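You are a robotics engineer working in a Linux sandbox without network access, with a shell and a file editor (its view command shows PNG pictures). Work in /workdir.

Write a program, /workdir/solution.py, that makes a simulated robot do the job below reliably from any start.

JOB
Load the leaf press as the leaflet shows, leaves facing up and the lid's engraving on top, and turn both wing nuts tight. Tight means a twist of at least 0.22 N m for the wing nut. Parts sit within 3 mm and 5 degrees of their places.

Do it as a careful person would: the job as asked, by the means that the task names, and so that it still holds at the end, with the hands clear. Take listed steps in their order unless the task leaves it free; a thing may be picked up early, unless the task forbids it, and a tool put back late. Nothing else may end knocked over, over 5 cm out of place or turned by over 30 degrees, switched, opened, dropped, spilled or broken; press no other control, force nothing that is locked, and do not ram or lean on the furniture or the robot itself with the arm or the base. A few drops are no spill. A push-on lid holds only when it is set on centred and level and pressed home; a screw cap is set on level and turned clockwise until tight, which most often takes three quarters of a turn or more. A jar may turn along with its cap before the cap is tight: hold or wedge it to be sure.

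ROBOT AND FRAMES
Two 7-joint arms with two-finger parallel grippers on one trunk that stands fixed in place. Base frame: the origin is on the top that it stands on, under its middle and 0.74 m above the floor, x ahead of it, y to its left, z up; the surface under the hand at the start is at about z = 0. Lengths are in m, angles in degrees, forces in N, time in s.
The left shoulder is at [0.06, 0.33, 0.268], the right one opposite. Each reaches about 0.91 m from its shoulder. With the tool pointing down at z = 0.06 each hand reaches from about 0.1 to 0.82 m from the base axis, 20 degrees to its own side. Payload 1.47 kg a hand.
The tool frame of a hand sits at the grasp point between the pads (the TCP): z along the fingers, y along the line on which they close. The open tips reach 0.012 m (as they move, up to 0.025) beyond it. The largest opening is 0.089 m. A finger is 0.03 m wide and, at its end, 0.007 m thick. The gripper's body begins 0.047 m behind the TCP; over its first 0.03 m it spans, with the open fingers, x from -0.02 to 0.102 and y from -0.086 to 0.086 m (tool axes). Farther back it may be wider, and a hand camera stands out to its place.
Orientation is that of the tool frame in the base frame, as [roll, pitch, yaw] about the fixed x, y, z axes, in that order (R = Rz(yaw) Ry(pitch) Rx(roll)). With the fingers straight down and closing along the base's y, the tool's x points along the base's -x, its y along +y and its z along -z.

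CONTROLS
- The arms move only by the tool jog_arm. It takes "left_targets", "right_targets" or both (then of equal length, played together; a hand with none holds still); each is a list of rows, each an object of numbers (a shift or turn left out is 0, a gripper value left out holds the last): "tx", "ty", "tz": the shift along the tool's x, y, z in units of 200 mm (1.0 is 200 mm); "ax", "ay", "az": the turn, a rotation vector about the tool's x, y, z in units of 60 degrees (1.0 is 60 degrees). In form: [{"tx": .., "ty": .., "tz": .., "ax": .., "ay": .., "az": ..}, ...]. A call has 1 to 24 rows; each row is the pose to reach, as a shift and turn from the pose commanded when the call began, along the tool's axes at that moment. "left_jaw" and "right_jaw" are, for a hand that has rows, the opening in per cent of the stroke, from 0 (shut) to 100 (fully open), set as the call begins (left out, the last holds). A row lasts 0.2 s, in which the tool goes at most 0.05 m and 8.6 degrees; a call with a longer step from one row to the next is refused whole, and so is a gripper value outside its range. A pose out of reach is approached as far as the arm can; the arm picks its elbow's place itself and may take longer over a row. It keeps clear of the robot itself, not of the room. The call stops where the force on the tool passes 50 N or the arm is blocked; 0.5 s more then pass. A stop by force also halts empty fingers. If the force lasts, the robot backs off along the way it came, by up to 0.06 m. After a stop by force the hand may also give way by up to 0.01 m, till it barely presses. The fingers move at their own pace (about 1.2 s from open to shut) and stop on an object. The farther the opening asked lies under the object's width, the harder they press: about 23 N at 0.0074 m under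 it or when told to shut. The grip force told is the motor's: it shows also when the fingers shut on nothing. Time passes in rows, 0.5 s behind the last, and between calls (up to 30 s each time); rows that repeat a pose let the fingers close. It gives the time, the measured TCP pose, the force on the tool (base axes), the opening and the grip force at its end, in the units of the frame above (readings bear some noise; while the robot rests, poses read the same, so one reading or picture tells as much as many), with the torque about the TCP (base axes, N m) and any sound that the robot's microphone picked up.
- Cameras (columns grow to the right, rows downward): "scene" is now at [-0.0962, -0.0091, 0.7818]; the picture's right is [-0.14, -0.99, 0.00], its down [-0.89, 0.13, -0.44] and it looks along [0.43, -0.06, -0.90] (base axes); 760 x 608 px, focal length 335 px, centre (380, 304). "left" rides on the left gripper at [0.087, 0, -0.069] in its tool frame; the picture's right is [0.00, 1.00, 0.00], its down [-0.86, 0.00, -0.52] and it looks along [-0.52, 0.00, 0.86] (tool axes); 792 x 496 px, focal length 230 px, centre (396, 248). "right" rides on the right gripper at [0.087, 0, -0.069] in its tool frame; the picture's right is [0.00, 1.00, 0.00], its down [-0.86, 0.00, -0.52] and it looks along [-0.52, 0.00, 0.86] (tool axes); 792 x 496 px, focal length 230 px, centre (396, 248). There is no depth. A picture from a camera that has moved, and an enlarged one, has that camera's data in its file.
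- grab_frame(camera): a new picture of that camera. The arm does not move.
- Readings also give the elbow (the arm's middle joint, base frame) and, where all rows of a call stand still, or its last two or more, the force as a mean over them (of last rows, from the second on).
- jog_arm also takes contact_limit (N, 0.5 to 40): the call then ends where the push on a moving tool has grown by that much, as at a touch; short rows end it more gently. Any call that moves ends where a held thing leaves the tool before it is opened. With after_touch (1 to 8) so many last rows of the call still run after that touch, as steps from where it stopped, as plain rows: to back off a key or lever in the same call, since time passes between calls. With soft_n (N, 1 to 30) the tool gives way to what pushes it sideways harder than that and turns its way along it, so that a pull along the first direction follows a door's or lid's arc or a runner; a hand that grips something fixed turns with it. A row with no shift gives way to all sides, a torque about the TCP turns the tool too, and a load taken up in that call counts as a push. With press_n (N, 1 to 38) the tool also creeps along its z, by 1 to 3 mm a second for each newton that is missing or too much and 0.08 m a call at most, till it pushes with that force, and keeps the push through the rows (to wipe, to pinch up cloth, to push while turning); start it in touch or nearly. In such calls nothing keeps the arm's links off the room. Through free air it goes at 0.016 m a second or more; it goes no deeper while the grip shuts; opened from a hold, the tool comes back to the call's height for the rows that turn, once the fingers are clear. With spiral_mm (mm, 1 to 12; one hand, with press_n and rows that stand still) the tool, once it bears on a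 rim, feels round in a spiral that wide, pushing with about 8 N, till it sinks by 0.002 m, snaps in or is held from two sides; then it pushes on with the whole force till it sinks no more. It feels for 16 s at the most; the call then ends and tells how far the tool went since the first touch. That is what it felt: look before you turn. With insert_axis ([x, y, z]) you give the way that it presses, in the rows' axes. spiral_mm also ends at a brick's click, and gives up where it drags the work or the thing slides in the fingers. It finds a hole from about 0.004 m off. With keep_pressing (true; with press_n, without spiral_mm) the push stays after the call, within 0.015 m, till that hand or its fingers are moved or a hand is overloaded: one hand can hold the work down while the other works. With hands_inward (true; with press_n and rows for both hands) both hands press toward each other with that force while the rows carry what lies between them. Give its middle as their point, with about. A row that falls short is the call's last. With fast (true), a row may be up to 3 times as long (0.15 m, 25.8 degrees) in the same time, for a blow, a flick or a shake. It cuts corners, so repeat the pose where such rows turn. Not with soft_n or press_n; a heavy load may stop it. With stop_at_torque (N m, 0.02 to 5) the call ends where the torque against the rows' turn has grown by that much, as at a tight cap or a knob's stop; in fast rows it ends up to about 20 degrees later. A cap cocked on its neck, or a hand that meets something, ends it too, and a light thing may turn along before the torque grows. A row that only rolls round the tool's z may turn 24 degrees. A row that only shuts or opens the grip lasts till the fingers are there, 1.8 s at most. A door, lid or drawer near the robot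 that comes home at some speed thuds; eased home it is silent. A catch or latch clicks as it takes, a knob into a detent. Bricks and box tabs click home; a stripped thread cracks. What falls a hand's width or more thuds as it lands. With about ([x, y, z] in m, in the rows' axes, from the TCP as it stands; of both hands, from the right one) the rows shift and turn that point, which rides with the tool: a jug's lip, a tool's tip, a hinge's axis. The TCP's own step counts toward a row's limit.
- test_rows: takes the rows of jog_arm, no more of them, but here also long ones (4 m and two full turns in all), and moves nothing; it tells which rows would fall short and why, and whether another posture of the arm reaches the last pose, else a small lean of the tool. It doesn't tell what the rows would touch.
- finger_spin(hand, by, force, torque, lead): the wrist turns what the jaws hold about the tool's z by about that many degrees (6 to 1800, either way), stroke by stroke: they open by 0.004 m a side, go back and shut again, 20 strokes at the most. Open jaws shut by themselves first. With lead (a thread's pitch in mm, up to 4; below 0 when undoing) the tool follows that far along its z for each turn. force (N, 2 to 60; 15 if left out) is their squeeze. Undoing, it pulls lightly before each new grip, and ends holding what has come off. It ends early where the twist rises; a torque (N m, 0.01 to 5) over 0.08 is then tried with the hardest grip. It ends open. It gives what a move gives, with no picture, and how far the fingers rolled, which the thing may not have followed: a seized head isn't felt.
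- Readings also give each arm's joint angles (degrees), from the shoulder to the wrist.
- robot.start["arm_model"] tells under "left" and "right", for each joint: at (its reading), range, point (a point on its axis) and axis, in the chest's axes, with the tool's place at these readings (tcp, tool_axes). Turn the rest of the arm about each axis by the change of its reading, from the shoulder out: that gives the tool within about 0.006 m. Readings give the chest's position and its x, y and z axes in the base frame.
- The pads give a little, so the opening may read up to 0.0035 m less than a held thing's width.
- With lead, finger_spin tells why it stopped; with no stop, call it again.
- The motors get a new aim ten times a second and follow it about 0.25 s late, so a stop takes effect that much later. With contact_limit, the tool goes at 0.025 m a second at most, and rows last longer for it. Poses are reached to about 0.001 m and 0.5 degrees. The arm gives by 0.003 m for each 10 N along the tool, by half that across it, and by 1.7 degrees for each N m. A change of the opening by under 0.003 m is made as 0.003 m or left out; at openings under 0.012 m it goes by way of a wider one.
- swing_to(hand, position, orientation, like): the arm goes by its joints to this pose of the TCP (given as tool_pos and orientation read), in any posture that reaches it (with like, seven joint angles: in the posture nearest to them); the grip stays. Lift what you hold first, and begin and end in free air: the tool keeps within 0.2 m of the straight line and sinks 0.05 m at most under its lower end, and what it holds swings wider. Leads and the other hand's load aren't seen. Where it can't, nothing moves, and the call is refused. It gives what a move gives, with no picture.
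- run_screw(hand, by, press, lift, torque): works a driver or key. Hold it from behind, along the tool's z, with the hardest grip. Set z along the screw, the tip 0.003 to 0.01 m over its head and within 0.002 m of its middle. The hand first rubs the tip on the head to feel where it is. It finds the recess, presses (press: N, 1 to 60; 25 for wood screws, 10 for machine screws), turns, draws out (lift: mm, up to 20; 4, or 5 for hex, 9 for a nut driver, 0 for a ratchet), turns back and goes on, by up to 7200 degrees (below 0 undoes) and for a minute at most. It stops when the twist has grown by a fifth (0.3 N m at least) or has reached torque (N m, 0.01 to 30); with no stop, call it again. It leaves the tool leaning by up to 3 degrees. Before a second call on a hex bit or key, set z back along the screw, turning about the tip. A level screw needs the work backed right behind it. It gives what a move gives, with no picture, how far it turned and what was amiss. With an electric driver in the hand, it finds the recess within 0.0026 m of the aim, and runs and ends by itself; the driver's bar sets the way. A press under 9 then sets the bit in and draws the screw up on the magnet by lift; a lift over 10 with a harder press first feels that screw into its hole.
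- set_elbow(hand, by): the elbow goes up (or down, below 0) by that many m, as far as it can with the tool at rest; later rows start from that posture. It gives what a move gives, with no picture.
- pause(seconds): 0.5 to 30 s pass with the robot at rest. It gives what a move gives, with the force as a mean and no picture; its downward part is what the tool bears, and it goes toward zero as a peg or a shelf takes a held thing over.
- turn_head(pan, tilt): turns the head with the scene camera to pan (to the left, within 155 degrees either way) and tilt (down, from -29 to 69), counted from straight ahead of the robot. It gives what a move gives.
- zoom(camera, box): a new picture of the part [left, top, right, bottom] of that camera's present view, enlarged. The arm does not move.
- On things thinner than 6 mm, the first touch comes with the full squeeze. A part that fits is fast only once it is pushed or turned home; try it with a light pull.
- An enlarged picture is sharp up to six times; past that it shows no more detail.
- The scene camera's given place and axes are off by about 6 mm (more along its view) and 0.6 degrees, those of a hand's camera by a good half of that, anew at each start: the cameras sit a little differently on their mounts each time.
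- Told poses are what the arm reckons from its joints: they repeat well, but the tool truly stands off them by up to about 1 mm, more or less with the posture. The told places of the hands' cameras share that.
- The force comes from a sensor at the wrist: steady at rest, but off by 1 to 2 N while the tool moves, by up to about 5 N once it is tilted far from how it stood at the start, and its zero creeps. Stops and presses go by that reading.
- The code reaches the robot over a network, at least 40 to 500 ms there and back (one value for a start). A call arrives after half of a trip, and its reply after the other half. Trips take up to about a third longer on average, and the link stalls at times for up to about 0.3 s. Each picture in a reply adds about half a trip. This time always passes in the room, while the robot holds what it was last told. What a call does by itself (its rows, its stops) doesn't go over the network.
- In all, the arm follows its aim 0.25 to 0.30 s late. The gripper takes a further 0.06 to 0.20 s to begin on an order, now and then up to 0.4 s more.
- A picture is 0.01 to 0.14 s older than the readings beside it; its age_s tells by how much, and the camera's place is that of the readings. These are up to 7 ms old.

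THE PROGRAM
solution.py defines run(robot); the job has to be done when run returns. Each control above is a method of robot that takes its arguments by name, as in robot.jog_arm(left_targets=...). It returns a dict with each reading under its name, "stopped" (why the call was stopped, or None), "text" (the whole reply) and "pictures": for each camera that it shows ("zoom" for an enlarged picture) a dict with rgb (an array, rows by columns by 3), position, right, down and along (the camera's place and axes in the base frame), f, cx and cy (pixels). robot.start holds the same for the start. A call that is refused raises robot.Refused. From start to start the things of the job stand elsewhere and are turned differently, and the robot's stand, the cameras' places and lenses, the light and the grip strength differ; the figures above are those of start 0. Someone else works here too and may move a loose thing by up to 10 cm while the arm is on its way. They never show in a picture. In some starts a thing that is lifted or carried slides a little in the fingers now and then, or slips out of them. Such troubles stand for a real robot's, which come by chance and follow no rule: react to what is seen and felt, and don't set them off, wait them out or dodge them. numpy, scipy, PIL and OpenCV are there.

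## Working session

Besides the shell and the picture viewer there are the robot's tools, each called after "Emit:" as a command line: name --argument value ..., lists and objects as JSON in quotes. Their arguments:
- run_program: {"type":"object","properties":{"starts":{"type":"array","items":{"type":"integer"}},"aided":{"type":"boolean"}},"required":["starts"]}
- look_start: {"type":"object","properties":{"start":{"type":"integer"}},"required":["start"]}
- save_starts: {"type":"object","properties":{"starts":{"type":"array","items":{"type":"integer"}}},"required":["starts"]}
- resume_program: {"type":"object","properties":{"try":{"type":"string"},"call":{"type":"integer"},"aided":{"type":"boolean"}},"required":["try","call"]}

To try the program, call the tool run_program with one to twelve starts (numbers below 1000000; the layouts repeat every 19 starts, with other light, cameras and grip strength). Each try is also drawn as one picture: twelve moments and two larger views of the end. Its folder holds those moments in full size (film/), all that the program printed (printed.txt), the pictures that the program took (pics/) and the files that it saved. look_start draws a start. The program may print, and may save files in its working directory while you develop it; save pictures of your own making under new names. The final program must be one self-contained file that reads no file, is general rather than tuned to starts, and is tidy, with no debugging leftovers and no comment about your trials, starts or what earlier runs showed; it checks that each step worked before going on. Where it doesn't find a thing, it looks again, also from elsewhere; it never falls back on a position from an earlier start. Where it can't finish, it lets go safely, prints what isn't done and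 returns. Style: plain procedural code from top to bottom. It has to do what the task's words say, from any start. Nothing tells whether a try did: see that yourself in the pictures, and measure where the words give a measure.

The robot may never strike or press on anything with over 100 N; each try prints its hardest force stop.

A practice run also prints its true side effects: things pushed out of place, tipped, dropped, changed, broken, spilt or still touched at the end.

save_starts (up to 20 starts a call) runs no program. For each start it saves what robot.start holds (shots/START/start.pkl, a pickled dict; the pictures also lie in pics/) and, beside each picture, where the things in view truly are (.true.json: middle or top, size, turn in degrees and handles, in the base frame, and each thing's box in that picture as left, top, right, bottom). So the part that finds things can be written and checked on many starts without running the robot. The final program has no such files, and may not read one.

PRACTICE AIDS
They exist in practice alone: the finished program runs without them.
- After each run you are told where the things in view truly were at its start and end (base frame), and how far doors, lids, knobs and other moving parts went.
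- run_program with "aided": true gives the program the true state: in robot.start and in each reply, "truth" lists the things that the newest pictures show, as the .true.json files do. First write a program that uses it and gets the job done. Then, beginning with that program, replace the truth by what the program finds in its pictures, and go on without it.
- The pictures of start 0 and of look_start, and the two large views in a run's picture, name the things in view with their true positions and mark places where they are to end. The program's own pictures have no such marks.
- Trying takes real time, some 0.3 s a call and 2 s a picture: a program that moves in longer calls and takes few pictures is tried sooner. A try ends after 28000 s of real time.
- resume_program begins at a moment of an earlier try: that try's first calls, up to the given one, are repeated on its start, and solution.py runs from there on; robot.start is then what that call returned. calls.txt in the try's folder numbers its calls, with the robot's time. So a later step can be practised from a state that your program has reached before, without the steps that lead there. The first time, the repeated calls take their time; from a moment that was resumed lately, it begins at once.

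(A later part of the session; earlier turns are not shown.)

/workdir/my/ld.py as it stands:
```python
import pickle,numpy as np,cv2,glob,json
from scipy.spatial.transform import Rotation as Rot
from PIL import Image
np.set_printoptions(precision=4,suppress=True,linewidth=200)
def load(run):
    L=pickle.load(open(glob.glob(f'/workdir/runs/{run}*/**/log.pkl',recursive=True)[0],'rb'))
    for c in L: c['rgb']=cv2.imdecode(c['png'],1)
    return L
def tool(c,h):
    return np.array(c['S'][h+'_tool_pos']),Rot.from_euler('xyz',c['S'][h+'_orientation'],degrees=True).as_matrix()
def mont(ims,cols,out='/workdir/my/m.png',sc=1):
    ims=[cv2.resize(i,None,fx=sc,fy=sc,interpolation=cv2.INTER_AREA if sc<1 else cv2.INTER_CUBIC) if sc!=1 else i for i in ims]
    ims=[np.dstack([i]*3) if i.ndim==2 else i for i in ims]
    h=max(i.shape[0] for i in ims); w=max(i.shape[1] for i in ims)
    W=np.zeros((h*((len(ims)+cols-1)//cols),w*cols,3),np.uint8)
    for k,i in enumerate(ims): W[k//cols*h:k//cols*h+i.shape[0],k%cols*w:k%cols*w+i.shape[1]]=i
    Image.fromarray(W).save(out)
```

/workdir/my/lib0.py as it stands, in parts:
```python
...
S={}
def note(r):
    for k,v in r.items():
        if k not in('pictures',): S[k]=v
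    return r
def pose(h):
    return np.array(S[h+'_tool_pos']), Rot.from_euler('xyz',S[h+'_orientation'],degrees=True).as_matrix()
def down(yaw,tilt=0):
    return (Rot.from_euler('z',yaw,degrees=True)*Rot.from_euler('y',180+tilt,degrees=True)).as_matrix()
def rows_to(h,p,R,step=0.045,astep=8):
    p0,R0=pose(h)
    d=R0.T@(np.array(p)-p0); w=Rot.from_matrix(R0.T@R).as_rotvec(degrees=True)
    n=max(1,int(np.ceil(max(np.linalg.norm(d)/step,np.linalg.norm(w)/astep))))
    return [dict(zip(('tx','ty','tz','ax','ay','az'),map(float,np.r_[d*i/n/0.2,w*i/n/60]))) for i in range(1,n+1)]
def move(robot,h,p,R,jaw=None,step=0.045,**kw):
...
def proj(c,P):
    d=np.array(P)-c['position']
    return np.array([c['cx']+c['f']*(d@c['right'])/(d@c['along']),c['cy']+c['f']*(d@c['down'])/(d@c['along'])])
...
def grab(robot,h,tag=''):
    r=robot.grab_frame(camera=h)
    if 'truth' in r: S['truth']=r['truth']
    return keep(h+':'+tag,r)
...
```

View /workdir/my/m.png

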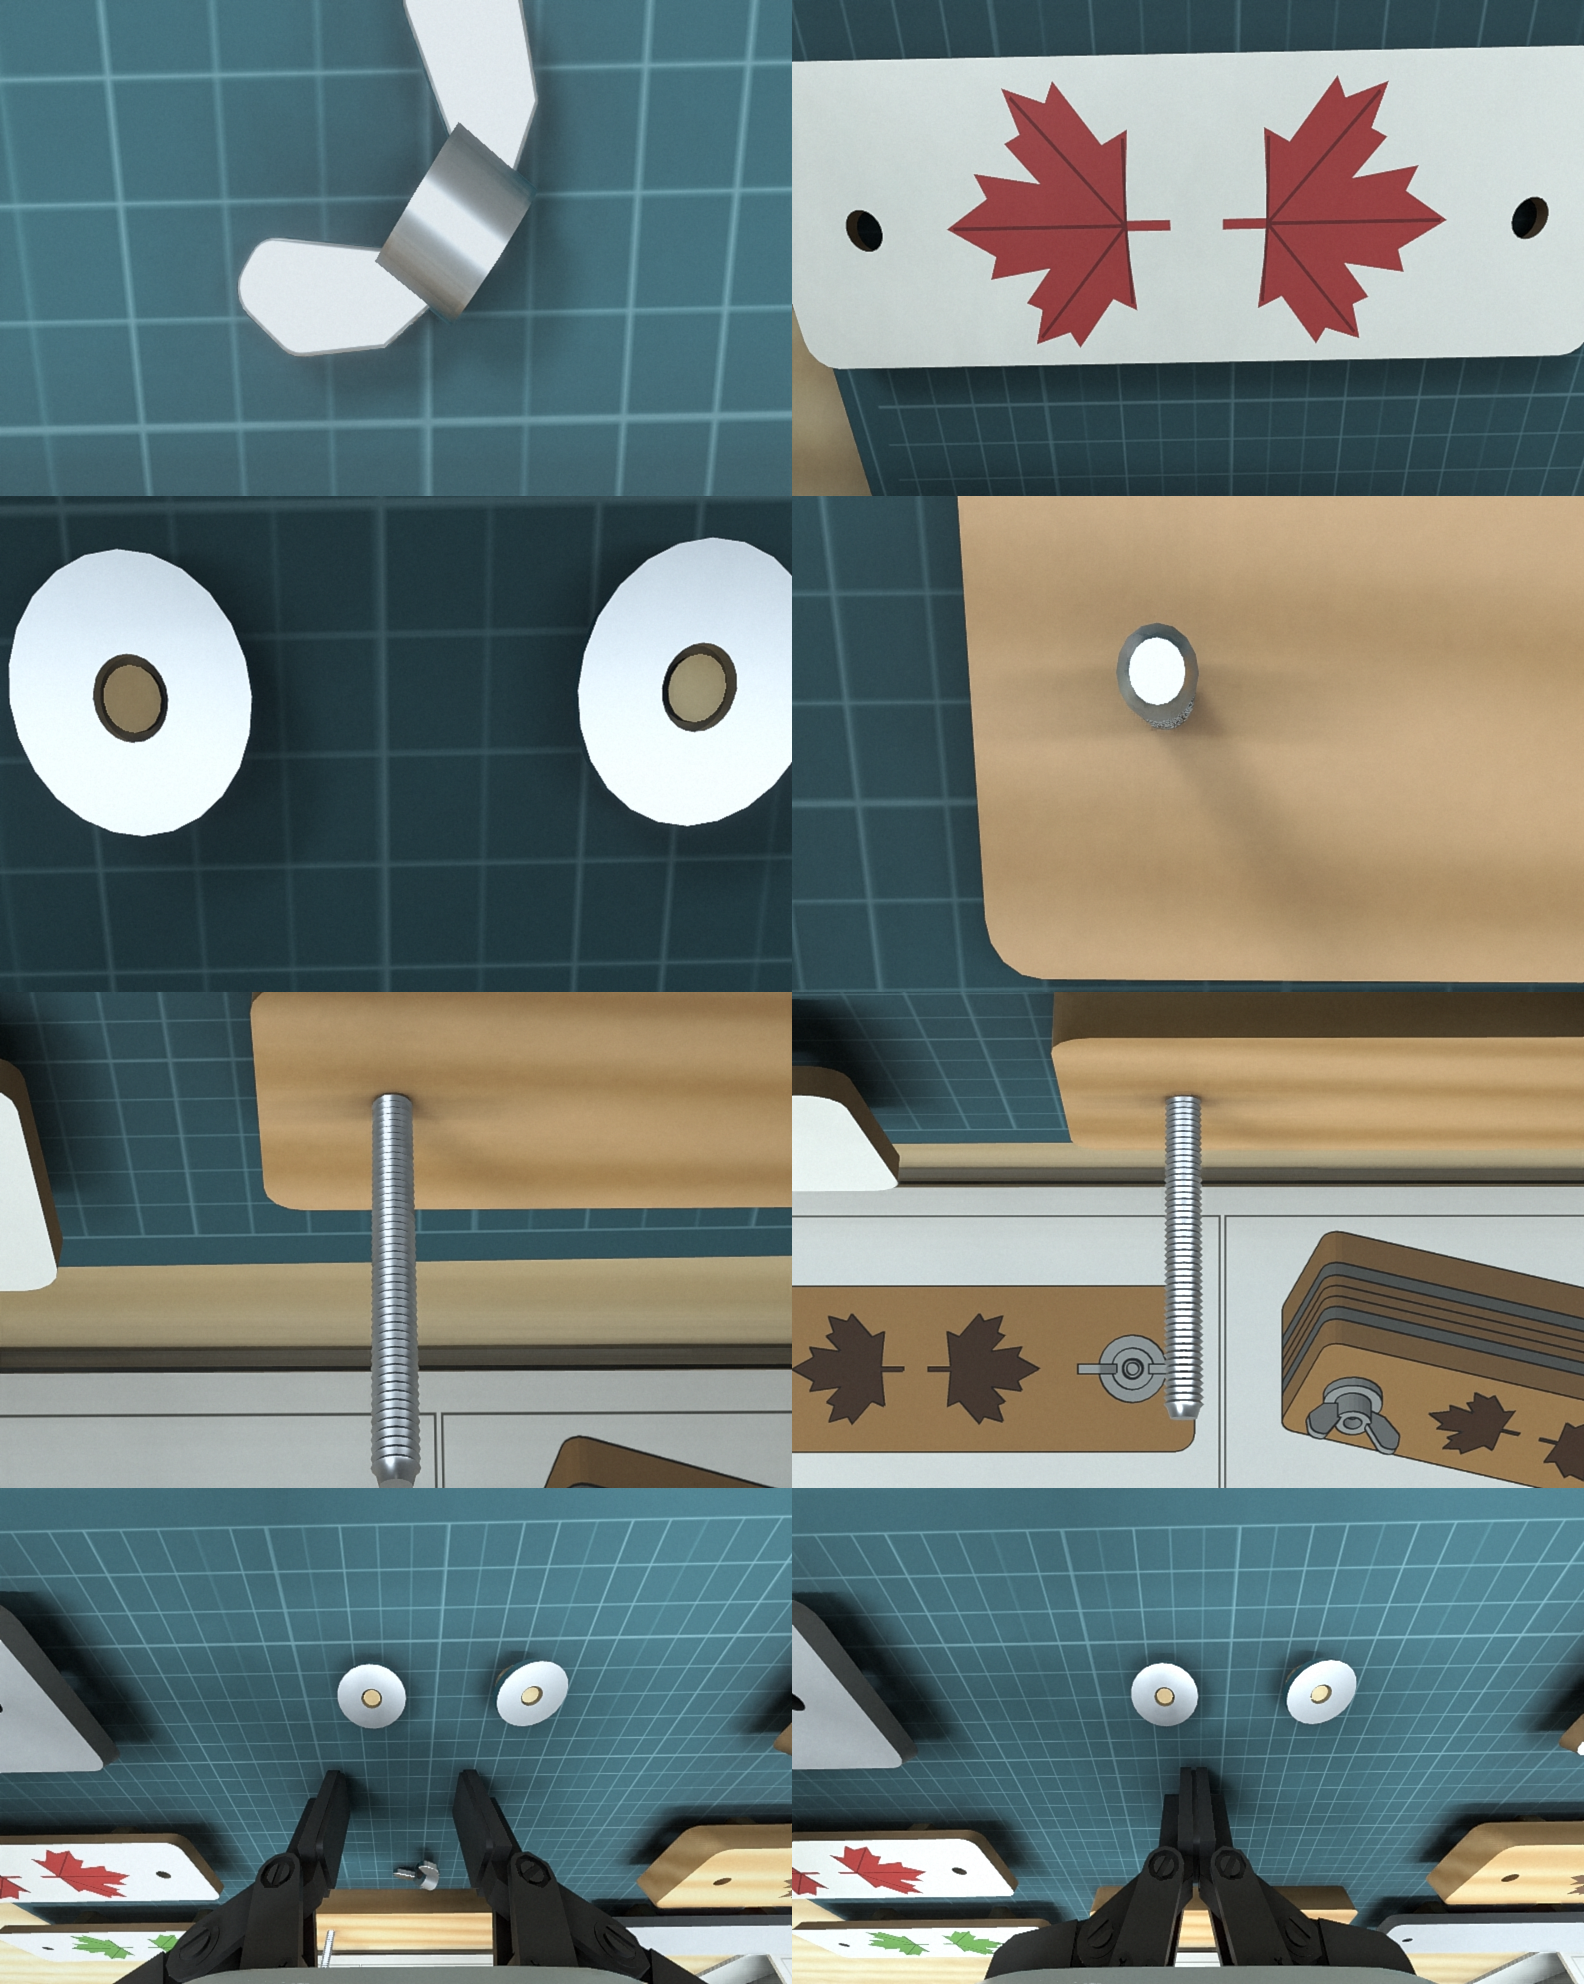

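```bash
cd /workdir/my; grep touch ../runs/003_start0/printed.txt | cut -c1-330; cat > ba.py <<'E'
from ld import *
from scipy.optimize import least_squares
from scipy.ndimage import map_coordinates,gaussian_filter1d
L=load('003')
MOUNT=np.array([0.0868,0,-0.0695])
def camR(c): return np.stack([c['right'],c['down'],c['along']],1)
def proj(c,P,pos,R):
    d=(P-pos)@R
    return np.stack([c['cx']+c['f']*d[:,0]/d[:,2],c['cy']+c['f']*d[:,1]/d[:,2]],1)
def outline(l=.18,w=.054):
    P=[];N=[]
    for s in(1,-1):
        for x in np.linspace(-.08,.08,33): P.append([x,s*w/2,0]);N.append([0,s,0])
        for y in np.linspace(-.018,.018,10): P.append([s*l/2,y,0]);N.append([s,0,0])
    return np.array(P),np.array(N,float)
def edges(img,u,n,reach):
    t=np.arange(-reach,reach+.01,.25)
    X=u[:,None]+t[None,:,None]*n[:,None]
    v=map_coordinates(img,[X[...,1]-.5,X[...,0]-.5],order=1,cval=np.nan)
    g=-gaussian_filter1d(v,3,axis=1,order=1)*4
    ok=np.isfinite(g).all(1); g=np.nan_to_num(g)
    k=np.clip(g.argmax(1),1,len(t)-2); i=np.arange(len(u))
    a,b,c=g[i,k-1],g[i,k],g[i,k+1]
    off=t[k]+.25*np.clip(.5*(a-c)/np.minimum(a-2*b+c,-1e-6),-1,1)
    return u+off[:,None]*n,ok&(b>8)&(k>1)&(k<len(t)-2)
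T=[t for t in L[0]['S']['truth'] if 'blotter' in t['name'] or 'lid' in t['name']]
T=[dict(centre=c,z=z) for c,z in(([.327,-.325],.026),([.225,.098],.026),([.425,-.324],.026),([.323,.099],.033))]
for h in('right','left'):
  for mode in('cam','tool'):
    C=[c for c in L if c['tag']==h+':cal']
    base=[]
    for c in C:
        R=camR(c); p,Rt=tool(c,h)
        base.append((c['position'] if mode=='cam' else p+Rt@MOUNT,R))
    P0,N0=outline()
    x=np.r_[np.zeros(6),np.ravel([[*t['centre'],np.radians(-89)] for t in T]),0,0]
    def cam(x,i,e=None):
        p,R=base[i]; p=p+R@x[:3]; R=R@Rot.from_rotvec(x[3:6]).as_matrix()
        if e is not None: p=p+e[:3]; R=Rot.from_rotvec(e[3:]).as_matrix()@R
        return p,R
    def pts(x):
        PP=[];NN=[]
        for k,t in enumerate(T):
            a=x[6+3*k:9+3*k]; R=Rot.from_euler('z',a[2]).as_matrix()
            PP.append((P0+N0*np.where(N0[:,:1]!=0,x[-2],x[-1]))@R.T+[a[0],a[1],t['z']]); NN.append(N0@R.T)
        return np.vstack(PP),np.vstack(NN)
    for reach in(7,5,3,2.5):
        P,N=pts(x); M=[]
        for i,c in enumerate(C):
            p,R=cam(x,i); u=proj(c,P,p,R); tt=proj(c,P+1e-4*np.cross(N,[0,0,1]),p,R)-u; n=np.stack([tt[:,1],-tt[:,0]],1); n/=np.linalg.norm(n,axis=1)[:,None]
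            n*=np.sign(((proj(c,P+1e-4*N,p,R)-u)*n).sum(1))[:,None]
            m,ok=edges(c['rgb'][...,0].astype(float),u,n,reach); M.append((m,n,ok&(u[:,1]<290)))
        def res1(x,i,P,e=None):
            m,n,ok=M[i]; return ((proj(C[i],P,*cam(x,i,e))-m)*n).sum(1)[ok]
        def res(x):
            P,_=pts(x); return np.concatenate([res1(x,i,P) for i in range(len(C))])
        x=least_squares(res,x,loss='cauchy',f_scale=.5,x_scale=1e-3).x
    r=res(x); print(h,mode,'mad',np.median(abs(r)),x[:3]*1e3,np.degrees(x[3:6]),x[-2:]*1e3); print(x[6:-2].reshape(-1,3))
    P,_=pts(x)
    for i in range(len(C)):
        e=least_squares(lambda e:res1(x,i,P,np.r_[e,0,0,0]),np.zeros(3),loss='cauchy',f_scale=.3,x_scale=1e-3); print('   ',i,e.x*1e3,np.median(abs(e.fun)).round(3),len(e.fun))
E
python3 ba.py
```

```text
touch 100 0.0889 [0.2854, -0.1298, 0.0215] [-0.2, -0.7, 1.1] stopped in row 15 (right hand): the force on the tool changed by as much as was asked; the commanded pose now lies on the row's line, as far along as the tool got dict_keys(['stopped', 'text', 'time', 'left_tool_pos', 'left_orientation', 'left_ft_force', 'left_wrist_to
touch 80 0.0707 [0.2852, -0.1301, 0.0275] [0.4, -0.1, 0.7] stopped in row 11 (right hand): the force on the tool changed by as much as was asked; the commanded pose now lies on the row's line, as far along as the tool got dict_keys(['stopped', 'text', 'time', 'left_tool_pos', 'left_orientation', 'left_ft_force', 'left_wrist_torq
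touch 60 0.0528 [0.2847, -0.1299, 0.0313] [0.2, 0.3, 0.7] stopped in row 9 (right hand): the force on the tool changed by as much as was asked; the commanded pose now lies on the row's line, as far along as the tool got dict_keys(['stopped', 'text', 'time', 'left_tool_pos', 'left_orientation', 'left_ft_force', 'left_wrist_torque
touch 40 0.0359 [0.2848, -0.1298, 0.0335] [-0.1, -0.2, 0.6] stopped in row 8 (right hand): the force on the tool changed by as much as was asked; the commanded pose now lies on the row's line, as far along as the tool got dict_keys(['stopped', 'text', 'time', 'left_tool_pos', 'left_orientation', 'left_ft_force', 'left_wrist_torq
touch 25 0.0221 [0.2848, -0.1298, 0.0343] [-0.3, -0.2, 0.6] stopped in row 7 (right hand): the force on the tool changed by as much as was asked; the commanded pose now lies on the row's line, as far along as the tool got dict_keys(['stopped', 'text', 'time', 'left_tool_pos', 'left_orientation', 'left_ft_force', 'left_wrist_torq
touch 15 0.0133 [0.2858, -0.1303, 0.0342] [0.0, 0.4, 0.3] stopped in row 7 (right hand): the force on the tool changed by as much as was asked; the commanded pose now lies on the row's line, as far along as the tool got dict_keys(['stopped', 'text', 'time', 'left_tool_pos', 'left_orientation', 'left_ft_force', 'left_wrist_torque
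touch 0 0.0 [0.2843, -0.1301, 0.0333] [0.2, -0.1, 0.5] stopped in row 8 (right hand): the force on the tool changed by as much as was asked; the commanded pose now lies on the row's line, as far along as the tool got dict_keys(['stopped', 'text', 'time', 'left_tool_pos', 'left_orientation', 'left_ft_force', 'left_wrist_torque', 
right cam mad 0.17895375127333601 [-2.7858 -0.3773  8.9297] [0.0573 0.088  0.4105] [0.5557 0.3446]
[[ 0.3271 -0.3257 -1.5603]
 [ 0.2246  0.0981 -1.5605]
 [ 0.4253 -0.3246 -1.5612]
 [ 0.3229  0.0992 -1.5614]]
    0 [ 0.0824 -0.0933  0.4162] 0.103 274
    1 [0.1038 0.036  0.3117] 0.093 27
    2 [0.1997 0.3105 0.4764] 0.089 45
    3 [ 0.1285  0.3444 -0.0198] 0.063 164
    4 [ 0.0487 -0.0074 -0.1586] 0.101 27
    5 [-0.0349 -0.1496  0.0414] 0.106 264
    6 [-0.3289 -0.0163 -0.016 ] 0.145 289
    7 [ 0.0577 -0.2061 -0.0152] 0.113 300
    8 [ 0.0105  0.1543 -0.4979] 0.124 103
    9 [ 0.078  -0.0098 -0.1945] 0.091 127
    10 [ 0.0707 -0.1121  0.1054] 0.113 303
    11 [-0.3288 -0.4927 -0.5507] 0.091 113
    12 [ 0.0752 -0.2965 -0.8042] 0.114 65
right tool mad 0.19733604707678504 [-3.031   0.0197  8.6391] [0.0651 0.12   0.3528] [0.7006 0.4237]
[[ 0.3278 -0.326  -1.5593]
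 [ 0.2246  0.0985 -1.5603]
 [ 0.4262 -0.3248 -1.5609]
 [ 0.3232  0.0997 -1.5602]]
    0 [-0.0276 -0.348   0.0593] 0.106 275
    1 [ 0.5433 -0.093   0.5491] 0.076 27
    2 [0.5967 0.4418 0.4975] 0.082 45
    3 [0.3257 0.4226 0.4678] 0.082 163
    4 [-0.1578 -0.0123 -0.2136] 0.112 27
    5 [ 0.06   -0.3489 -0.1393] 0.119 263
    6 [-0.1863  0.0703  0.0583] 0.141 289
    7 [ 0.2794 -0.1212  0.0826] 0.126 301
    8 [-0.0614  0.3099 -0.6786] 0.156 104
    9 [ 0.0749  0.033  -0.6705] 0.093 127
    10 [-0.0058  0.0554  0.3341] 0.12 303
    11 [-0.0141 -0.5317 -0.7   ] 0.07 113
    12 [-0.3319 -0.6904 -0.2379] 0.089 65
left cam mad 0.15138995343267114 [ 4.0027 -0.0429  0.7614] [-0.0328  0.4097 -0.227 ] [0.0967 0.1312]
[[ 0.3274 -0.3264 -1.5586]
 [ 0.2248  0.0962 -1.5599]
 [ 0.4253 -0.3253 -1.5593]
 [ 0.3227  0.0973 -1.5602]]
    0 [ 0.0217 -0.2715  0.3743] 0.108 283
    1 [ 0.1006  0.0623 -0.4624] 0.06 30
    2 [ 0.0804 -0.0626  0.0122] 0.071 53
    3 [ 0.1216  0.0798 -0.1321] 0.093 167
    4 [ 0.1887 -0.0952  0.0346] 0.144 32
    5 [-0.0417 -0.0274 -0.0638] 0.12 280
    6 [-0.2163  0.2344 -0.0856] 0.098 295
    7 [ 0.1882 -0.1746 -0.1164] 0.102 318
    8 [-0.0179  0.1769  0.0617] 0.12 144
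    9 [ 0.0116 -0.0632 -0.0781] 0.119 142
    10 [ 0.1015  0.0447 -0.1053] 0.112 305
    11 [-0.119  -0.3165 -0.3235] 0.165 116
    12 [-0.2959  0.4688 -0.4274] 0.121 114
left tool mad 0.2038981981037407 [ 4.1698 -0.2571  1.5003] [-0.0434  0.4162 -0.2597] [0.0947 0.0933]
[[ 0.3277 -0.3248 -1.5583]
 [ 0.2248  0.0977 -1.5586]
 [ 0.4254 -0.3236 -1.5591]
 [ 0.3227  0.0987 -1.5595]]
    0 [-0.2987  0.1577 -0.038 ] 0.113 283
    1 [-0.204  -0.1306 -0.0257] 0.109 30
    2 [0.0817 0.2035 0.2501] 0.081 53
    3 [-0.1517  0.0341  0.1715] 0.08 166
    4 [-0.1324 -0.0642  0.2539] 0.154 32
    5 [ 0.3281 -0.0845 -0.1758] 0.114 281
    6 [ 0.3108  0.2666 -0.0813] 0.093 294
    7 [-0.0056 -0.1478 -0.1256] 0.101 318
    8 [-0.0039  0.1698 -0.1156] 0.135 145
    9 [-0.1543  0.0396  0.2432] 0.096 142
    10 [-0.0606 -0.2412  0.0525] 0.125 305
    11 [ 0.1255 -0.1207 -0.3724] 0.165 116
    12 [-0.2719  0.4736 -0.2072] 0.114 114
```

```bash
cd /workdir/my; python3 - <<'E'
s=open('ba.py').read()
s=s.replace("def proj(c,P,pos,R):\n    d=(P-pos)@R\n    return np.stack([c['cx']+c['f']*d[:,0]/d[:,2],c['cy']+c['f']*d[:,1]/d[:,2]],1)",
"K=[0,0]\ndef proj(c,P,pos,R):\n    d=(P-pos)@R; q=d[:,:2]/d[:,2:]; q=q*(1+K[0]+K[1]*np.minimum((q**2).sum(1),5))[:,None]\n    return q*c['f']+[c['cx'],c['cy']]")
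s=s.replace("for t in T]),0,0]","for t in T]),0,0,0,0]").replace("        p,R=base[i]; p=p+R@x[:3]","        K[:]=x[-4:-2]; p,R=base[i]; p=p+R@x[:3]").replace("x[6:-2]","x[6:-4]").replace("x[-2:]*1e3","x[-4:]*1e3").replace("for mode in('cam','tool')","for mode in('cam',)").replace("for reach in(7,5,3,2.5)","for reach in(9,7,5,4,3,3,2.5)")
open('ba2.py','w').write(s)
E
python3 ba2.py
```

```text
right cam mad 0.17975587582963792 [-2.7594 -0.4954  9.2583] [0.0272 0.0795 0.4116] [-1.5559 -0.8106  0.742   0.3581]
[[ 0.327  -0.3259 -1.5608]
 [ 0.2245  0.0983 -1.5594]
 [ 0.4253 -0.3249 -1.561 ]
 [ 0.3228  0.0993 -1.561 ]]
    0 [ 0.0878 -0.0543  0.3717] 0.096 274
    1 [0.103  0.0131 0.4322] 0.091 27
    2 [0.2562 0.3473 0.4245] 0.088 45
    3 [ 0.1404  0.3512 -0.0388] 0.058 164
    4 [ 0.0756 -0.012  -0.1343] 0.118 27
    5 [-0.0308 -0.118   0.0049] 0.107 264
    6 [-0.3341  0.0162 -0.0722] 0.147 289
    7 [ 0.0705 -0.1575 -0.0445] 0.113 300
    8 [-0.0223  0.1941 -0.374 ] 0.155 103
    9 [ 0.0316 -0.0066 -0.0451] 0.09 127
    10 [ 0.0988 -0.0898  0.0991] 0.12 303
    11 [-0.3421 -0.4848 -0.4746] 0.09 113
    12 [ 0.0696 -0.288  -0.7382] 0.098 65
left cam mad 0.15174692234952214 [3.9875 0.0236 0.5983] [-0.0173  0.4142 -0.2326] [0.534  0.467  0.0278 0.1238]
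[[ 0.3275 -0.3263 -1.5583]
 [ 0.2248  0.0961 -1.5603]
 [ 0.4253 -0.3252 -1.5594]
 [ 0.3227  0.0972 -1.5602]]
    0 [ 0.0132 -0.2877  0.3983] 0.105 283
    1 [ 0.1057  0.0605 -0.4629] 0.061 30
    2 [ 0.0793 -0.0746  0.0021] 0.076 53
    3 [ 0.1162  0.0822 -0.1352] 0.094 167
    4 [ 0.19   -0.094   0.0022] 0.137 32
    5 [-0.0487 -0.0412 -0.0386] 0.116 280
    6 [-0.211   0.2146 -0.0536] 0.089 295
    7 [ 0.1737 -0.1884 -0.1037] 0.103 318
    8 [-0.0125  0.1206  0.0473] 0.113 145
    9 [ 0.0212 -0.0159 -0.0949] 0.111 142
    10 [ 0.0988  0.05   -0.095 ] 0.113 305
    11 [-0.1059 -0.3195 -0.3794] 0.164 116
    12 [-0.2836  0.4739 -0.4029] 0.128 114
```

```bash
cd /workdir/my; cat > geo.py <<'E'
from ld import *
L=load('003')
def cal(c):
    R=np.stack([c['right'],c['down'],c['along']],1)
    return c['position']+R@np.array([-2.79,-.38,8.93])*1e-3, R@Rot.from_rotvec(np.radians([.057,.088,.41])).as_matrix()
def rect(c,O,U,V,w,h,res,grid):
    p,R=cal(c); a,b=np.meshgrid(np.arange(-w,w,res),np.arange(-h,h,res))
    P=np.array(O)+a[...,None]*np.array(U)+b[...,None]*np.array(V); d=(P-p)@R
    im=cv2.remap(c['rgb'],(c['cx']-.5+c['f']*d[...,0]/d[...,2]).astype('f'),(c['cy']-.5+c['f']*d[...,1]/d[...,2]).astype('f'),cv2.INTER_CUBIC)
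    o=im.copy()
    for k in range(-100,101):
        x=int(round((k*grid+w)/res)); y=int(round((k*grid+h)/res)); col=(255,0,0) if k%5==0 else (255,255,0)
        cv2.line(o,(x,0),(x,9999),col,1); cv2.line(o,(0,y),(9999,y),col,1)
    return cv2.addWeighted(im,.75,o,.25,0)
a=np.radians(-36); U=[np.cos(a),np.sin(a),0]; V=[np.sin(a),-np.cos(a),0]
i1=rect(L[14],[.345,-.117,.0175],U,V,.022,.014,.00005,.001)
i2=rect(L[18],[.2305,-.140,.022],[0,1,0],[1,0,0],.022,.014,.00005,.001)
i3=rect(L[16],[.327,-.3255+.066,.026],[0,1,0],[1,0,0],.022,.014,.00005,.001)
i4=rect(L[16],[.327,-.3255-.066,.026],[0,1,0],[1,0,0],.022,.014,.00005,.001)
i5=rect(L[24],[.406,-.176,.05],[0,0,1],[0,1,0],.044,.028,.0001,.002)
i6=rect(L[20],[.406,-.175,.073],[0,1,0],[1,0,0],.022,.014,.00005,.001)
mont([i1,i2,i3,i4,i5,i6],2)
E
python3 geo.py
```

```text
(no output)
```

View /workdir/my/m.png

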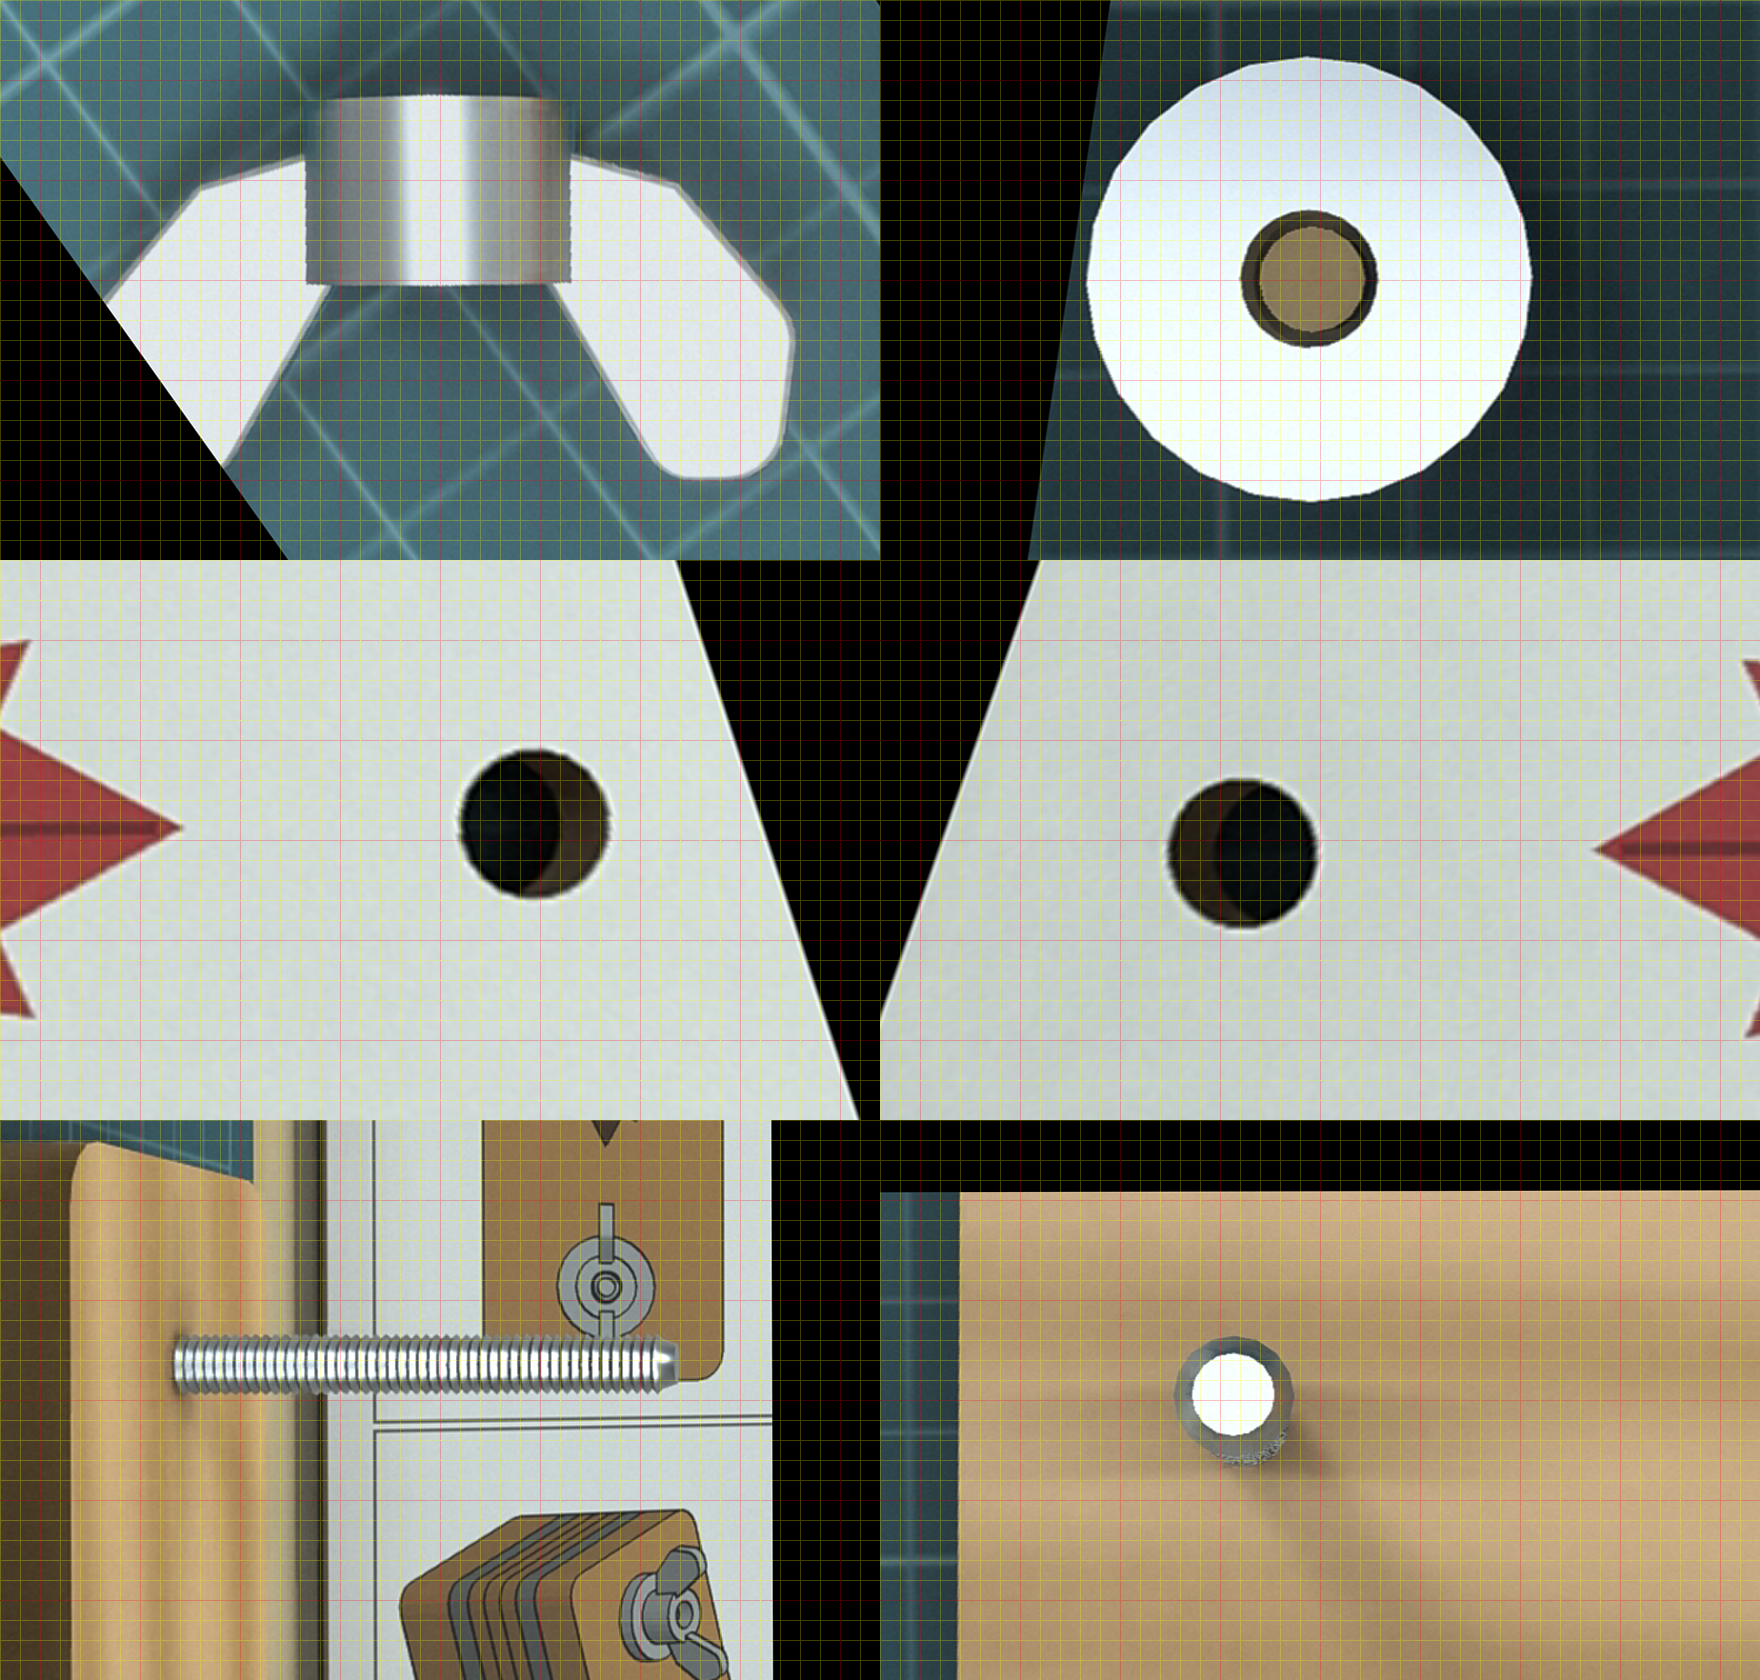

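```bash
cd /workdir; cat my/lib0.py > solution.py; cat >> solution.py <<'E'
def row(d,w=(0,0,0)): return dict(zip(('tx','ty','tz','ax','ay','az'),map(float,np.r_[np.array(d)/0.2,np.array(w)/60])))
def run(robot):
    note(robot.start)
    t0=time.time()
    move(robot,'left',[0.3,0.33,0.3],down(0))
    r=robot.grab_frame(camera='left'); print('TAKEN',r['taken'],r['text'])
    h='right'
    move(robot,h,[0.33,-0.11,0.13],down(-90)); note(robot.pause(seconds=1))
    p0,R0=pose(h); cmd=np.zeros(3)
    rng=np.random.default_rng(0)
    for sc in (0.0002,)*5+(0.0005,)*5+(0.001,)*4+(0.005,)*4+(0.03,)*4:
        d=rng.normal(size=3)*sc; d=np.clip(d,-.028,.028)
        if sc>0.01: d[2]=0
        cmd+=d; note(robot.jog_arm(right_targets=[row(d)]))
        e1=R0.T@(pose(h)[0]-p0)-cmd; o1=S['right_orientation']; note(robot.pause(seconds=0.5)); e2=R0.T@(pose(h)[0]-p0)-cmd
        print('step',np.round(d*1e3,2),'err',np.round(e1*1e3,1),np.round(e2*1e3,1),o1,S['right_orientation'])
    print('real',time.time()-t0,S['time'])
    for k in range(6):
        note(robot.jog_arm(right_targets=[row([0,0,0.001*i*(1 if k%2==0 else -1)]) for i in range(1,11)])); cmd[2]+=0.01*(1 if k%2==0 else -1)
        print('vert',np.round((R0.T@(pose(h)[0]-p0)-cmd)*1e3,1),S['right_orientation'])
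    for k in range(4):
        s=1 if k%2==0 else -1
        r=note(robot.jog_arm(right_targets=[row([0,0,0],[0,0,s*22.5*i]) for i in range(1,5)])); 
        print('roll',np.round((R0.T@(pose(h)[0]-p0)-cmd)*1e3,1),S['right_orientation'],S['right_joint angles'],[v for k,v in r.items() if 'allow' in k])
    for p,R in (([0.183,-0.386,0.04],down(-90)),([0.152,-0.272,0.03],down(-90)),([0.144,-0.451,0.03],down(0)),([0.9,0.3,0.03],down(0)),([0.33,-0.11,0.1],down(-90,90)),([0.33,-0.11,0.1],down(-90,-90)),([0.33,-0.11,0.1],down(100))):
        rows=rows_to(h,p,R,1,360)
        r=robot.test_rows(right_targets=rows); print('TEST',p,{k:v for k,v in r.items() if k not in('truth',)})
    r=note(robot.swing_to(hand=h,position=[0.406,-0.109,0.15],orientation=[180,0,90],like=[45,-10,0,130,0,50,-45])); print(r['text'])
    move(robot,h,[0.406,-0.109,0.036],down(-90),jaw=80)
    r=move(robot,h,[0.406,-0.109,0.036],down(-90),jaw=0); print(r['text'])
    r=note(robot.jog_arm(right_targets=[row([0,0,0])]*3)); print(r['text'])
    grab(robot,h,'base')
    move(robot,h,[0.406,-0.109,0.12],down(-90)); print(S['truth'][0])
    move(robot,h,[0.29,-0.109,0.12],down(-90))
    r=move(robot,h,[0.29,-0.109,0.045],down(-90))
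    r=move(robot,h,[0.29,-0.109,0.03],down(-90),step=0.002,contact_limit=4); print(r['text'])
    move(robot,h,pose(h)[0],down(-90),jaw=80)
    move(robot,h,[0.29,-0.109,0.15],down(-90))
    grab(robot,h,'base'); print(S['truth'])
    print('real',time.time()-t0,S['time'])
E
```

```text
(no output)
```

Emit:
run_program --starts '[0]' --aided true

```text
start 0: the program ran to its end; ended at 85 s after 77 calls; force stops 0; side effects: none; picture: runs/004_start0/film.png
truly, at the start (base frame, m): press base middle [0.406, -0.109, 0.041], turned 90.0 degrees; felt pad middle [0.421, 0.1, 0.024], turned -89.0 degrees; red leaf blotter middle [0.327, -0.325, 0.024], turned -89.0 degrees; yellow leaf blotter middle [0.225, 0.098, 0.024], turned -89.0 degrees; green leaf blotter middle [0.425, -0.324, 0.024], turned -89.0 degrees; felt pad middle [0.229, -0.326, 0.024], turned -89.0 degrees; press lid middle [0.323, 0.099, 0.027], turned -89.0 degrees; steel washer middle [0.23, -0.088, 0.02], turned -89.0 degrees; steel washer middle [0.231, -0.14, 0.02], turned -89.0 degrees; wing nut middle [0.345, -0.117, 0.016], turned -36.0 degrees; wing nut middle [0.128, -0.04, 0.007], turned 7.0 degrees; leaf press leaflet middle [0.618, -0.121, 0.133], turned -91.0 degrees; teal project board middle [0.325, -0.113, 0.011], turned -89.0 degrees; letter n block middle [0.4, 0.268, 0.021], turned -84.0 degrees; letter y block middle [0.325, 0.268, 0.021], turned -84.0 degrees; letter o block middle [0.4, 0.33, 0.021], turned -95.0 degrees
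truly, at the end (base frame, m): press base middle [0.291, -0.109, 0.041], turned 90.0 degrees; felt pad middle [0.421, 0.1, 0.024], turned -89.0 degrees; red leaf blotter middle [0.327, -0.325, 0.024], turned -89.0 degrees; yellow leaf blotter middle [0.225, 0.098, 0.024], turned -89.0 degrees; green leaf blotter middle [0.425, -0.324, 0.024], turned -89.0 degrees; felt pad middle [0.229, -0.326, 0.024], turned -89.0 degrees; press lid middle [0.323, 0.099, 0.027], turned -89.0 degrees; steel washer middle [0.23, -0.088, 0.02], turned -89.0 degrees; steel washer middle [0.231, -0.14, 0.02], turned -89.0 degrees; wing nut middle [0.343, -0.116, 0.016], turned -36.0 degrees; wing nut middle [0.128, -0.04, 0.007], turned 7.0 degrees; teal project board middle [0.325, -0.113, 0.011], turned -89.0 degrees; green leaf block middle [0.325, 0.33, 0.021], turned -84.0 degrees; thumb nut middle [0.25, 0.33, 0.017], turned 90.0 degrees; letter y block middle [0.325, 0.268, 0.021], turned -84.0 degrees; letter h block middle [0.25, 0.268, 0.021], turned -95.0 degrees

move right [ 0.29  -0.109  0.15 ] -> [0.2893, -0.1096, 0.1501] [179.6, -0.3, 90.1] [41.3, -24.2, 2.6, 154.1, 1.4, 49.6, -47.3] [-0.1, -0.2, 0.0] 0.0715 None []
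[{'name': 'press base', 'centre': [0.291, -0.109, 0.041], 'size': [0.18, 0.054, 0.064], 'yaw': 90.0, 'tilt': 0, 'foot_top_z': [0.009, 0.073]}, {'name': 'felt pad', 'centre': [0.421, 0.1, 0.024], 'size': [0.18, 0.054, 0.006], 'yaw': -89.0, 'tilt': 0, 'foot_top_z': [0.021, 0.027]}, {'name': 'red leaf blotter', 'centre': [0.327, -0.325, 0.024], 'size': [0.18, 0.054, 0.005], 'yaw': -89.0, 'tilt': 0, 'foot_top_z': [0.021, 0.026]}, {'name': 'yellow leaf blotter', 'centre': [0.225, 0.098, 0.024], 'size': [0.18, 0.054, 0.005], 'yaw': -89.0, 'tilt': 0, 'foot_top_z': [0.021, 0.026]}, {'name': 'green leaf blotter', 'centre': [0.425, -0.324, 0.024], 'size': [0.18, 0.054, 0.005], 'yaw': -89.0, 'tilt': 0, 'foot_top_z': [0.021, 0.026]}, {'name': 'felt pad', 'centre': [0.229, -0.326, 0.024], 'size': [0.18, 0.054, 0.006], 'yaw': -89.0, 'tilt': 0, 'foot_top_z': [0.021, 0.027]}, {'name': 'press lid', 'centre': [0.323, 0.099, 0.027], 'size': [0.18, 0.054, 0.012], 'yaw': -89.0, 'tilt': 0, 'foot_top_z': [0.021, 0.033]}, {'name': 'steel washer', 'centre': [0.23, -0.088, 0.02], 'size': [0.022, 0.022, 0.004], 'yaw': -89.0, 'tilt': 0, 'foot_top_z': [0.018, 0.022]}, {'name': 'steel washer', 'centre': [0.231, -0.14, 0.02], 'size': [0.022, 0.022, 0.004], 'yaw': -89.0, 'tilt': 0, 'foot_top_z': [0.018, 0.022]}, {'name': 'wing nut', 'centre': [0.343, -0.116, 0.016], 'size': [0.036, 0.014, 0.019], 'yaw': -36.0, 'tilt': 90, 'foot_top_z': [0.004, 0.027]}, {'name': 'wing nut', 'centre': [0.128, -0.04, 0.007], 'size': [0.036, 0.014, 0.019], 'yaw': 7.0, 'tilt': 90, 'foot_top_z': [0.0, 0.014]}, {'name': 'teal project board', 'centre': [0.325, -0.113, 0.011], 'size': [0.615, 0.3, 0.021], 'yaw': -89.0, 'tilt': 0, 'foot_top_z': [0.0, 0.021]}, {'name': 'green leaf block', 'centre': [0.325, 0.33, 0.021], 'size': [0.024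, 0.026, 0.023], 'yaw': -84.0, 'tilt': 0, 'foot_top_z': [0.009, 0.032]}, {'name': 'thumb nut', 'centre': [0.25, 0.33, 0.017], 'size': [0.026, 0.026, 0.016], 'yaw': 90.0, 'tilt': 0, 'foot_top_z': [0.009, 0.025]}, {'name': 'letter y block', 'centre': [0.325, 0.268, 0.021], 'size': [0.022, 0.026, 0.023], 'yaw': -84.0, 'tilt': 0, 'foot_top_z': [0.009, 0.032]}, {'name': 'letter h block', 'centre': [0.25, 0.268, 0.021], 'size': [0.022, 0.026, 0.023], 'yaw': -95.0, 'tilt': 0, 'foot_top_z': [0.009, 0.032]}]
real 97.71450424194336 85.3
```

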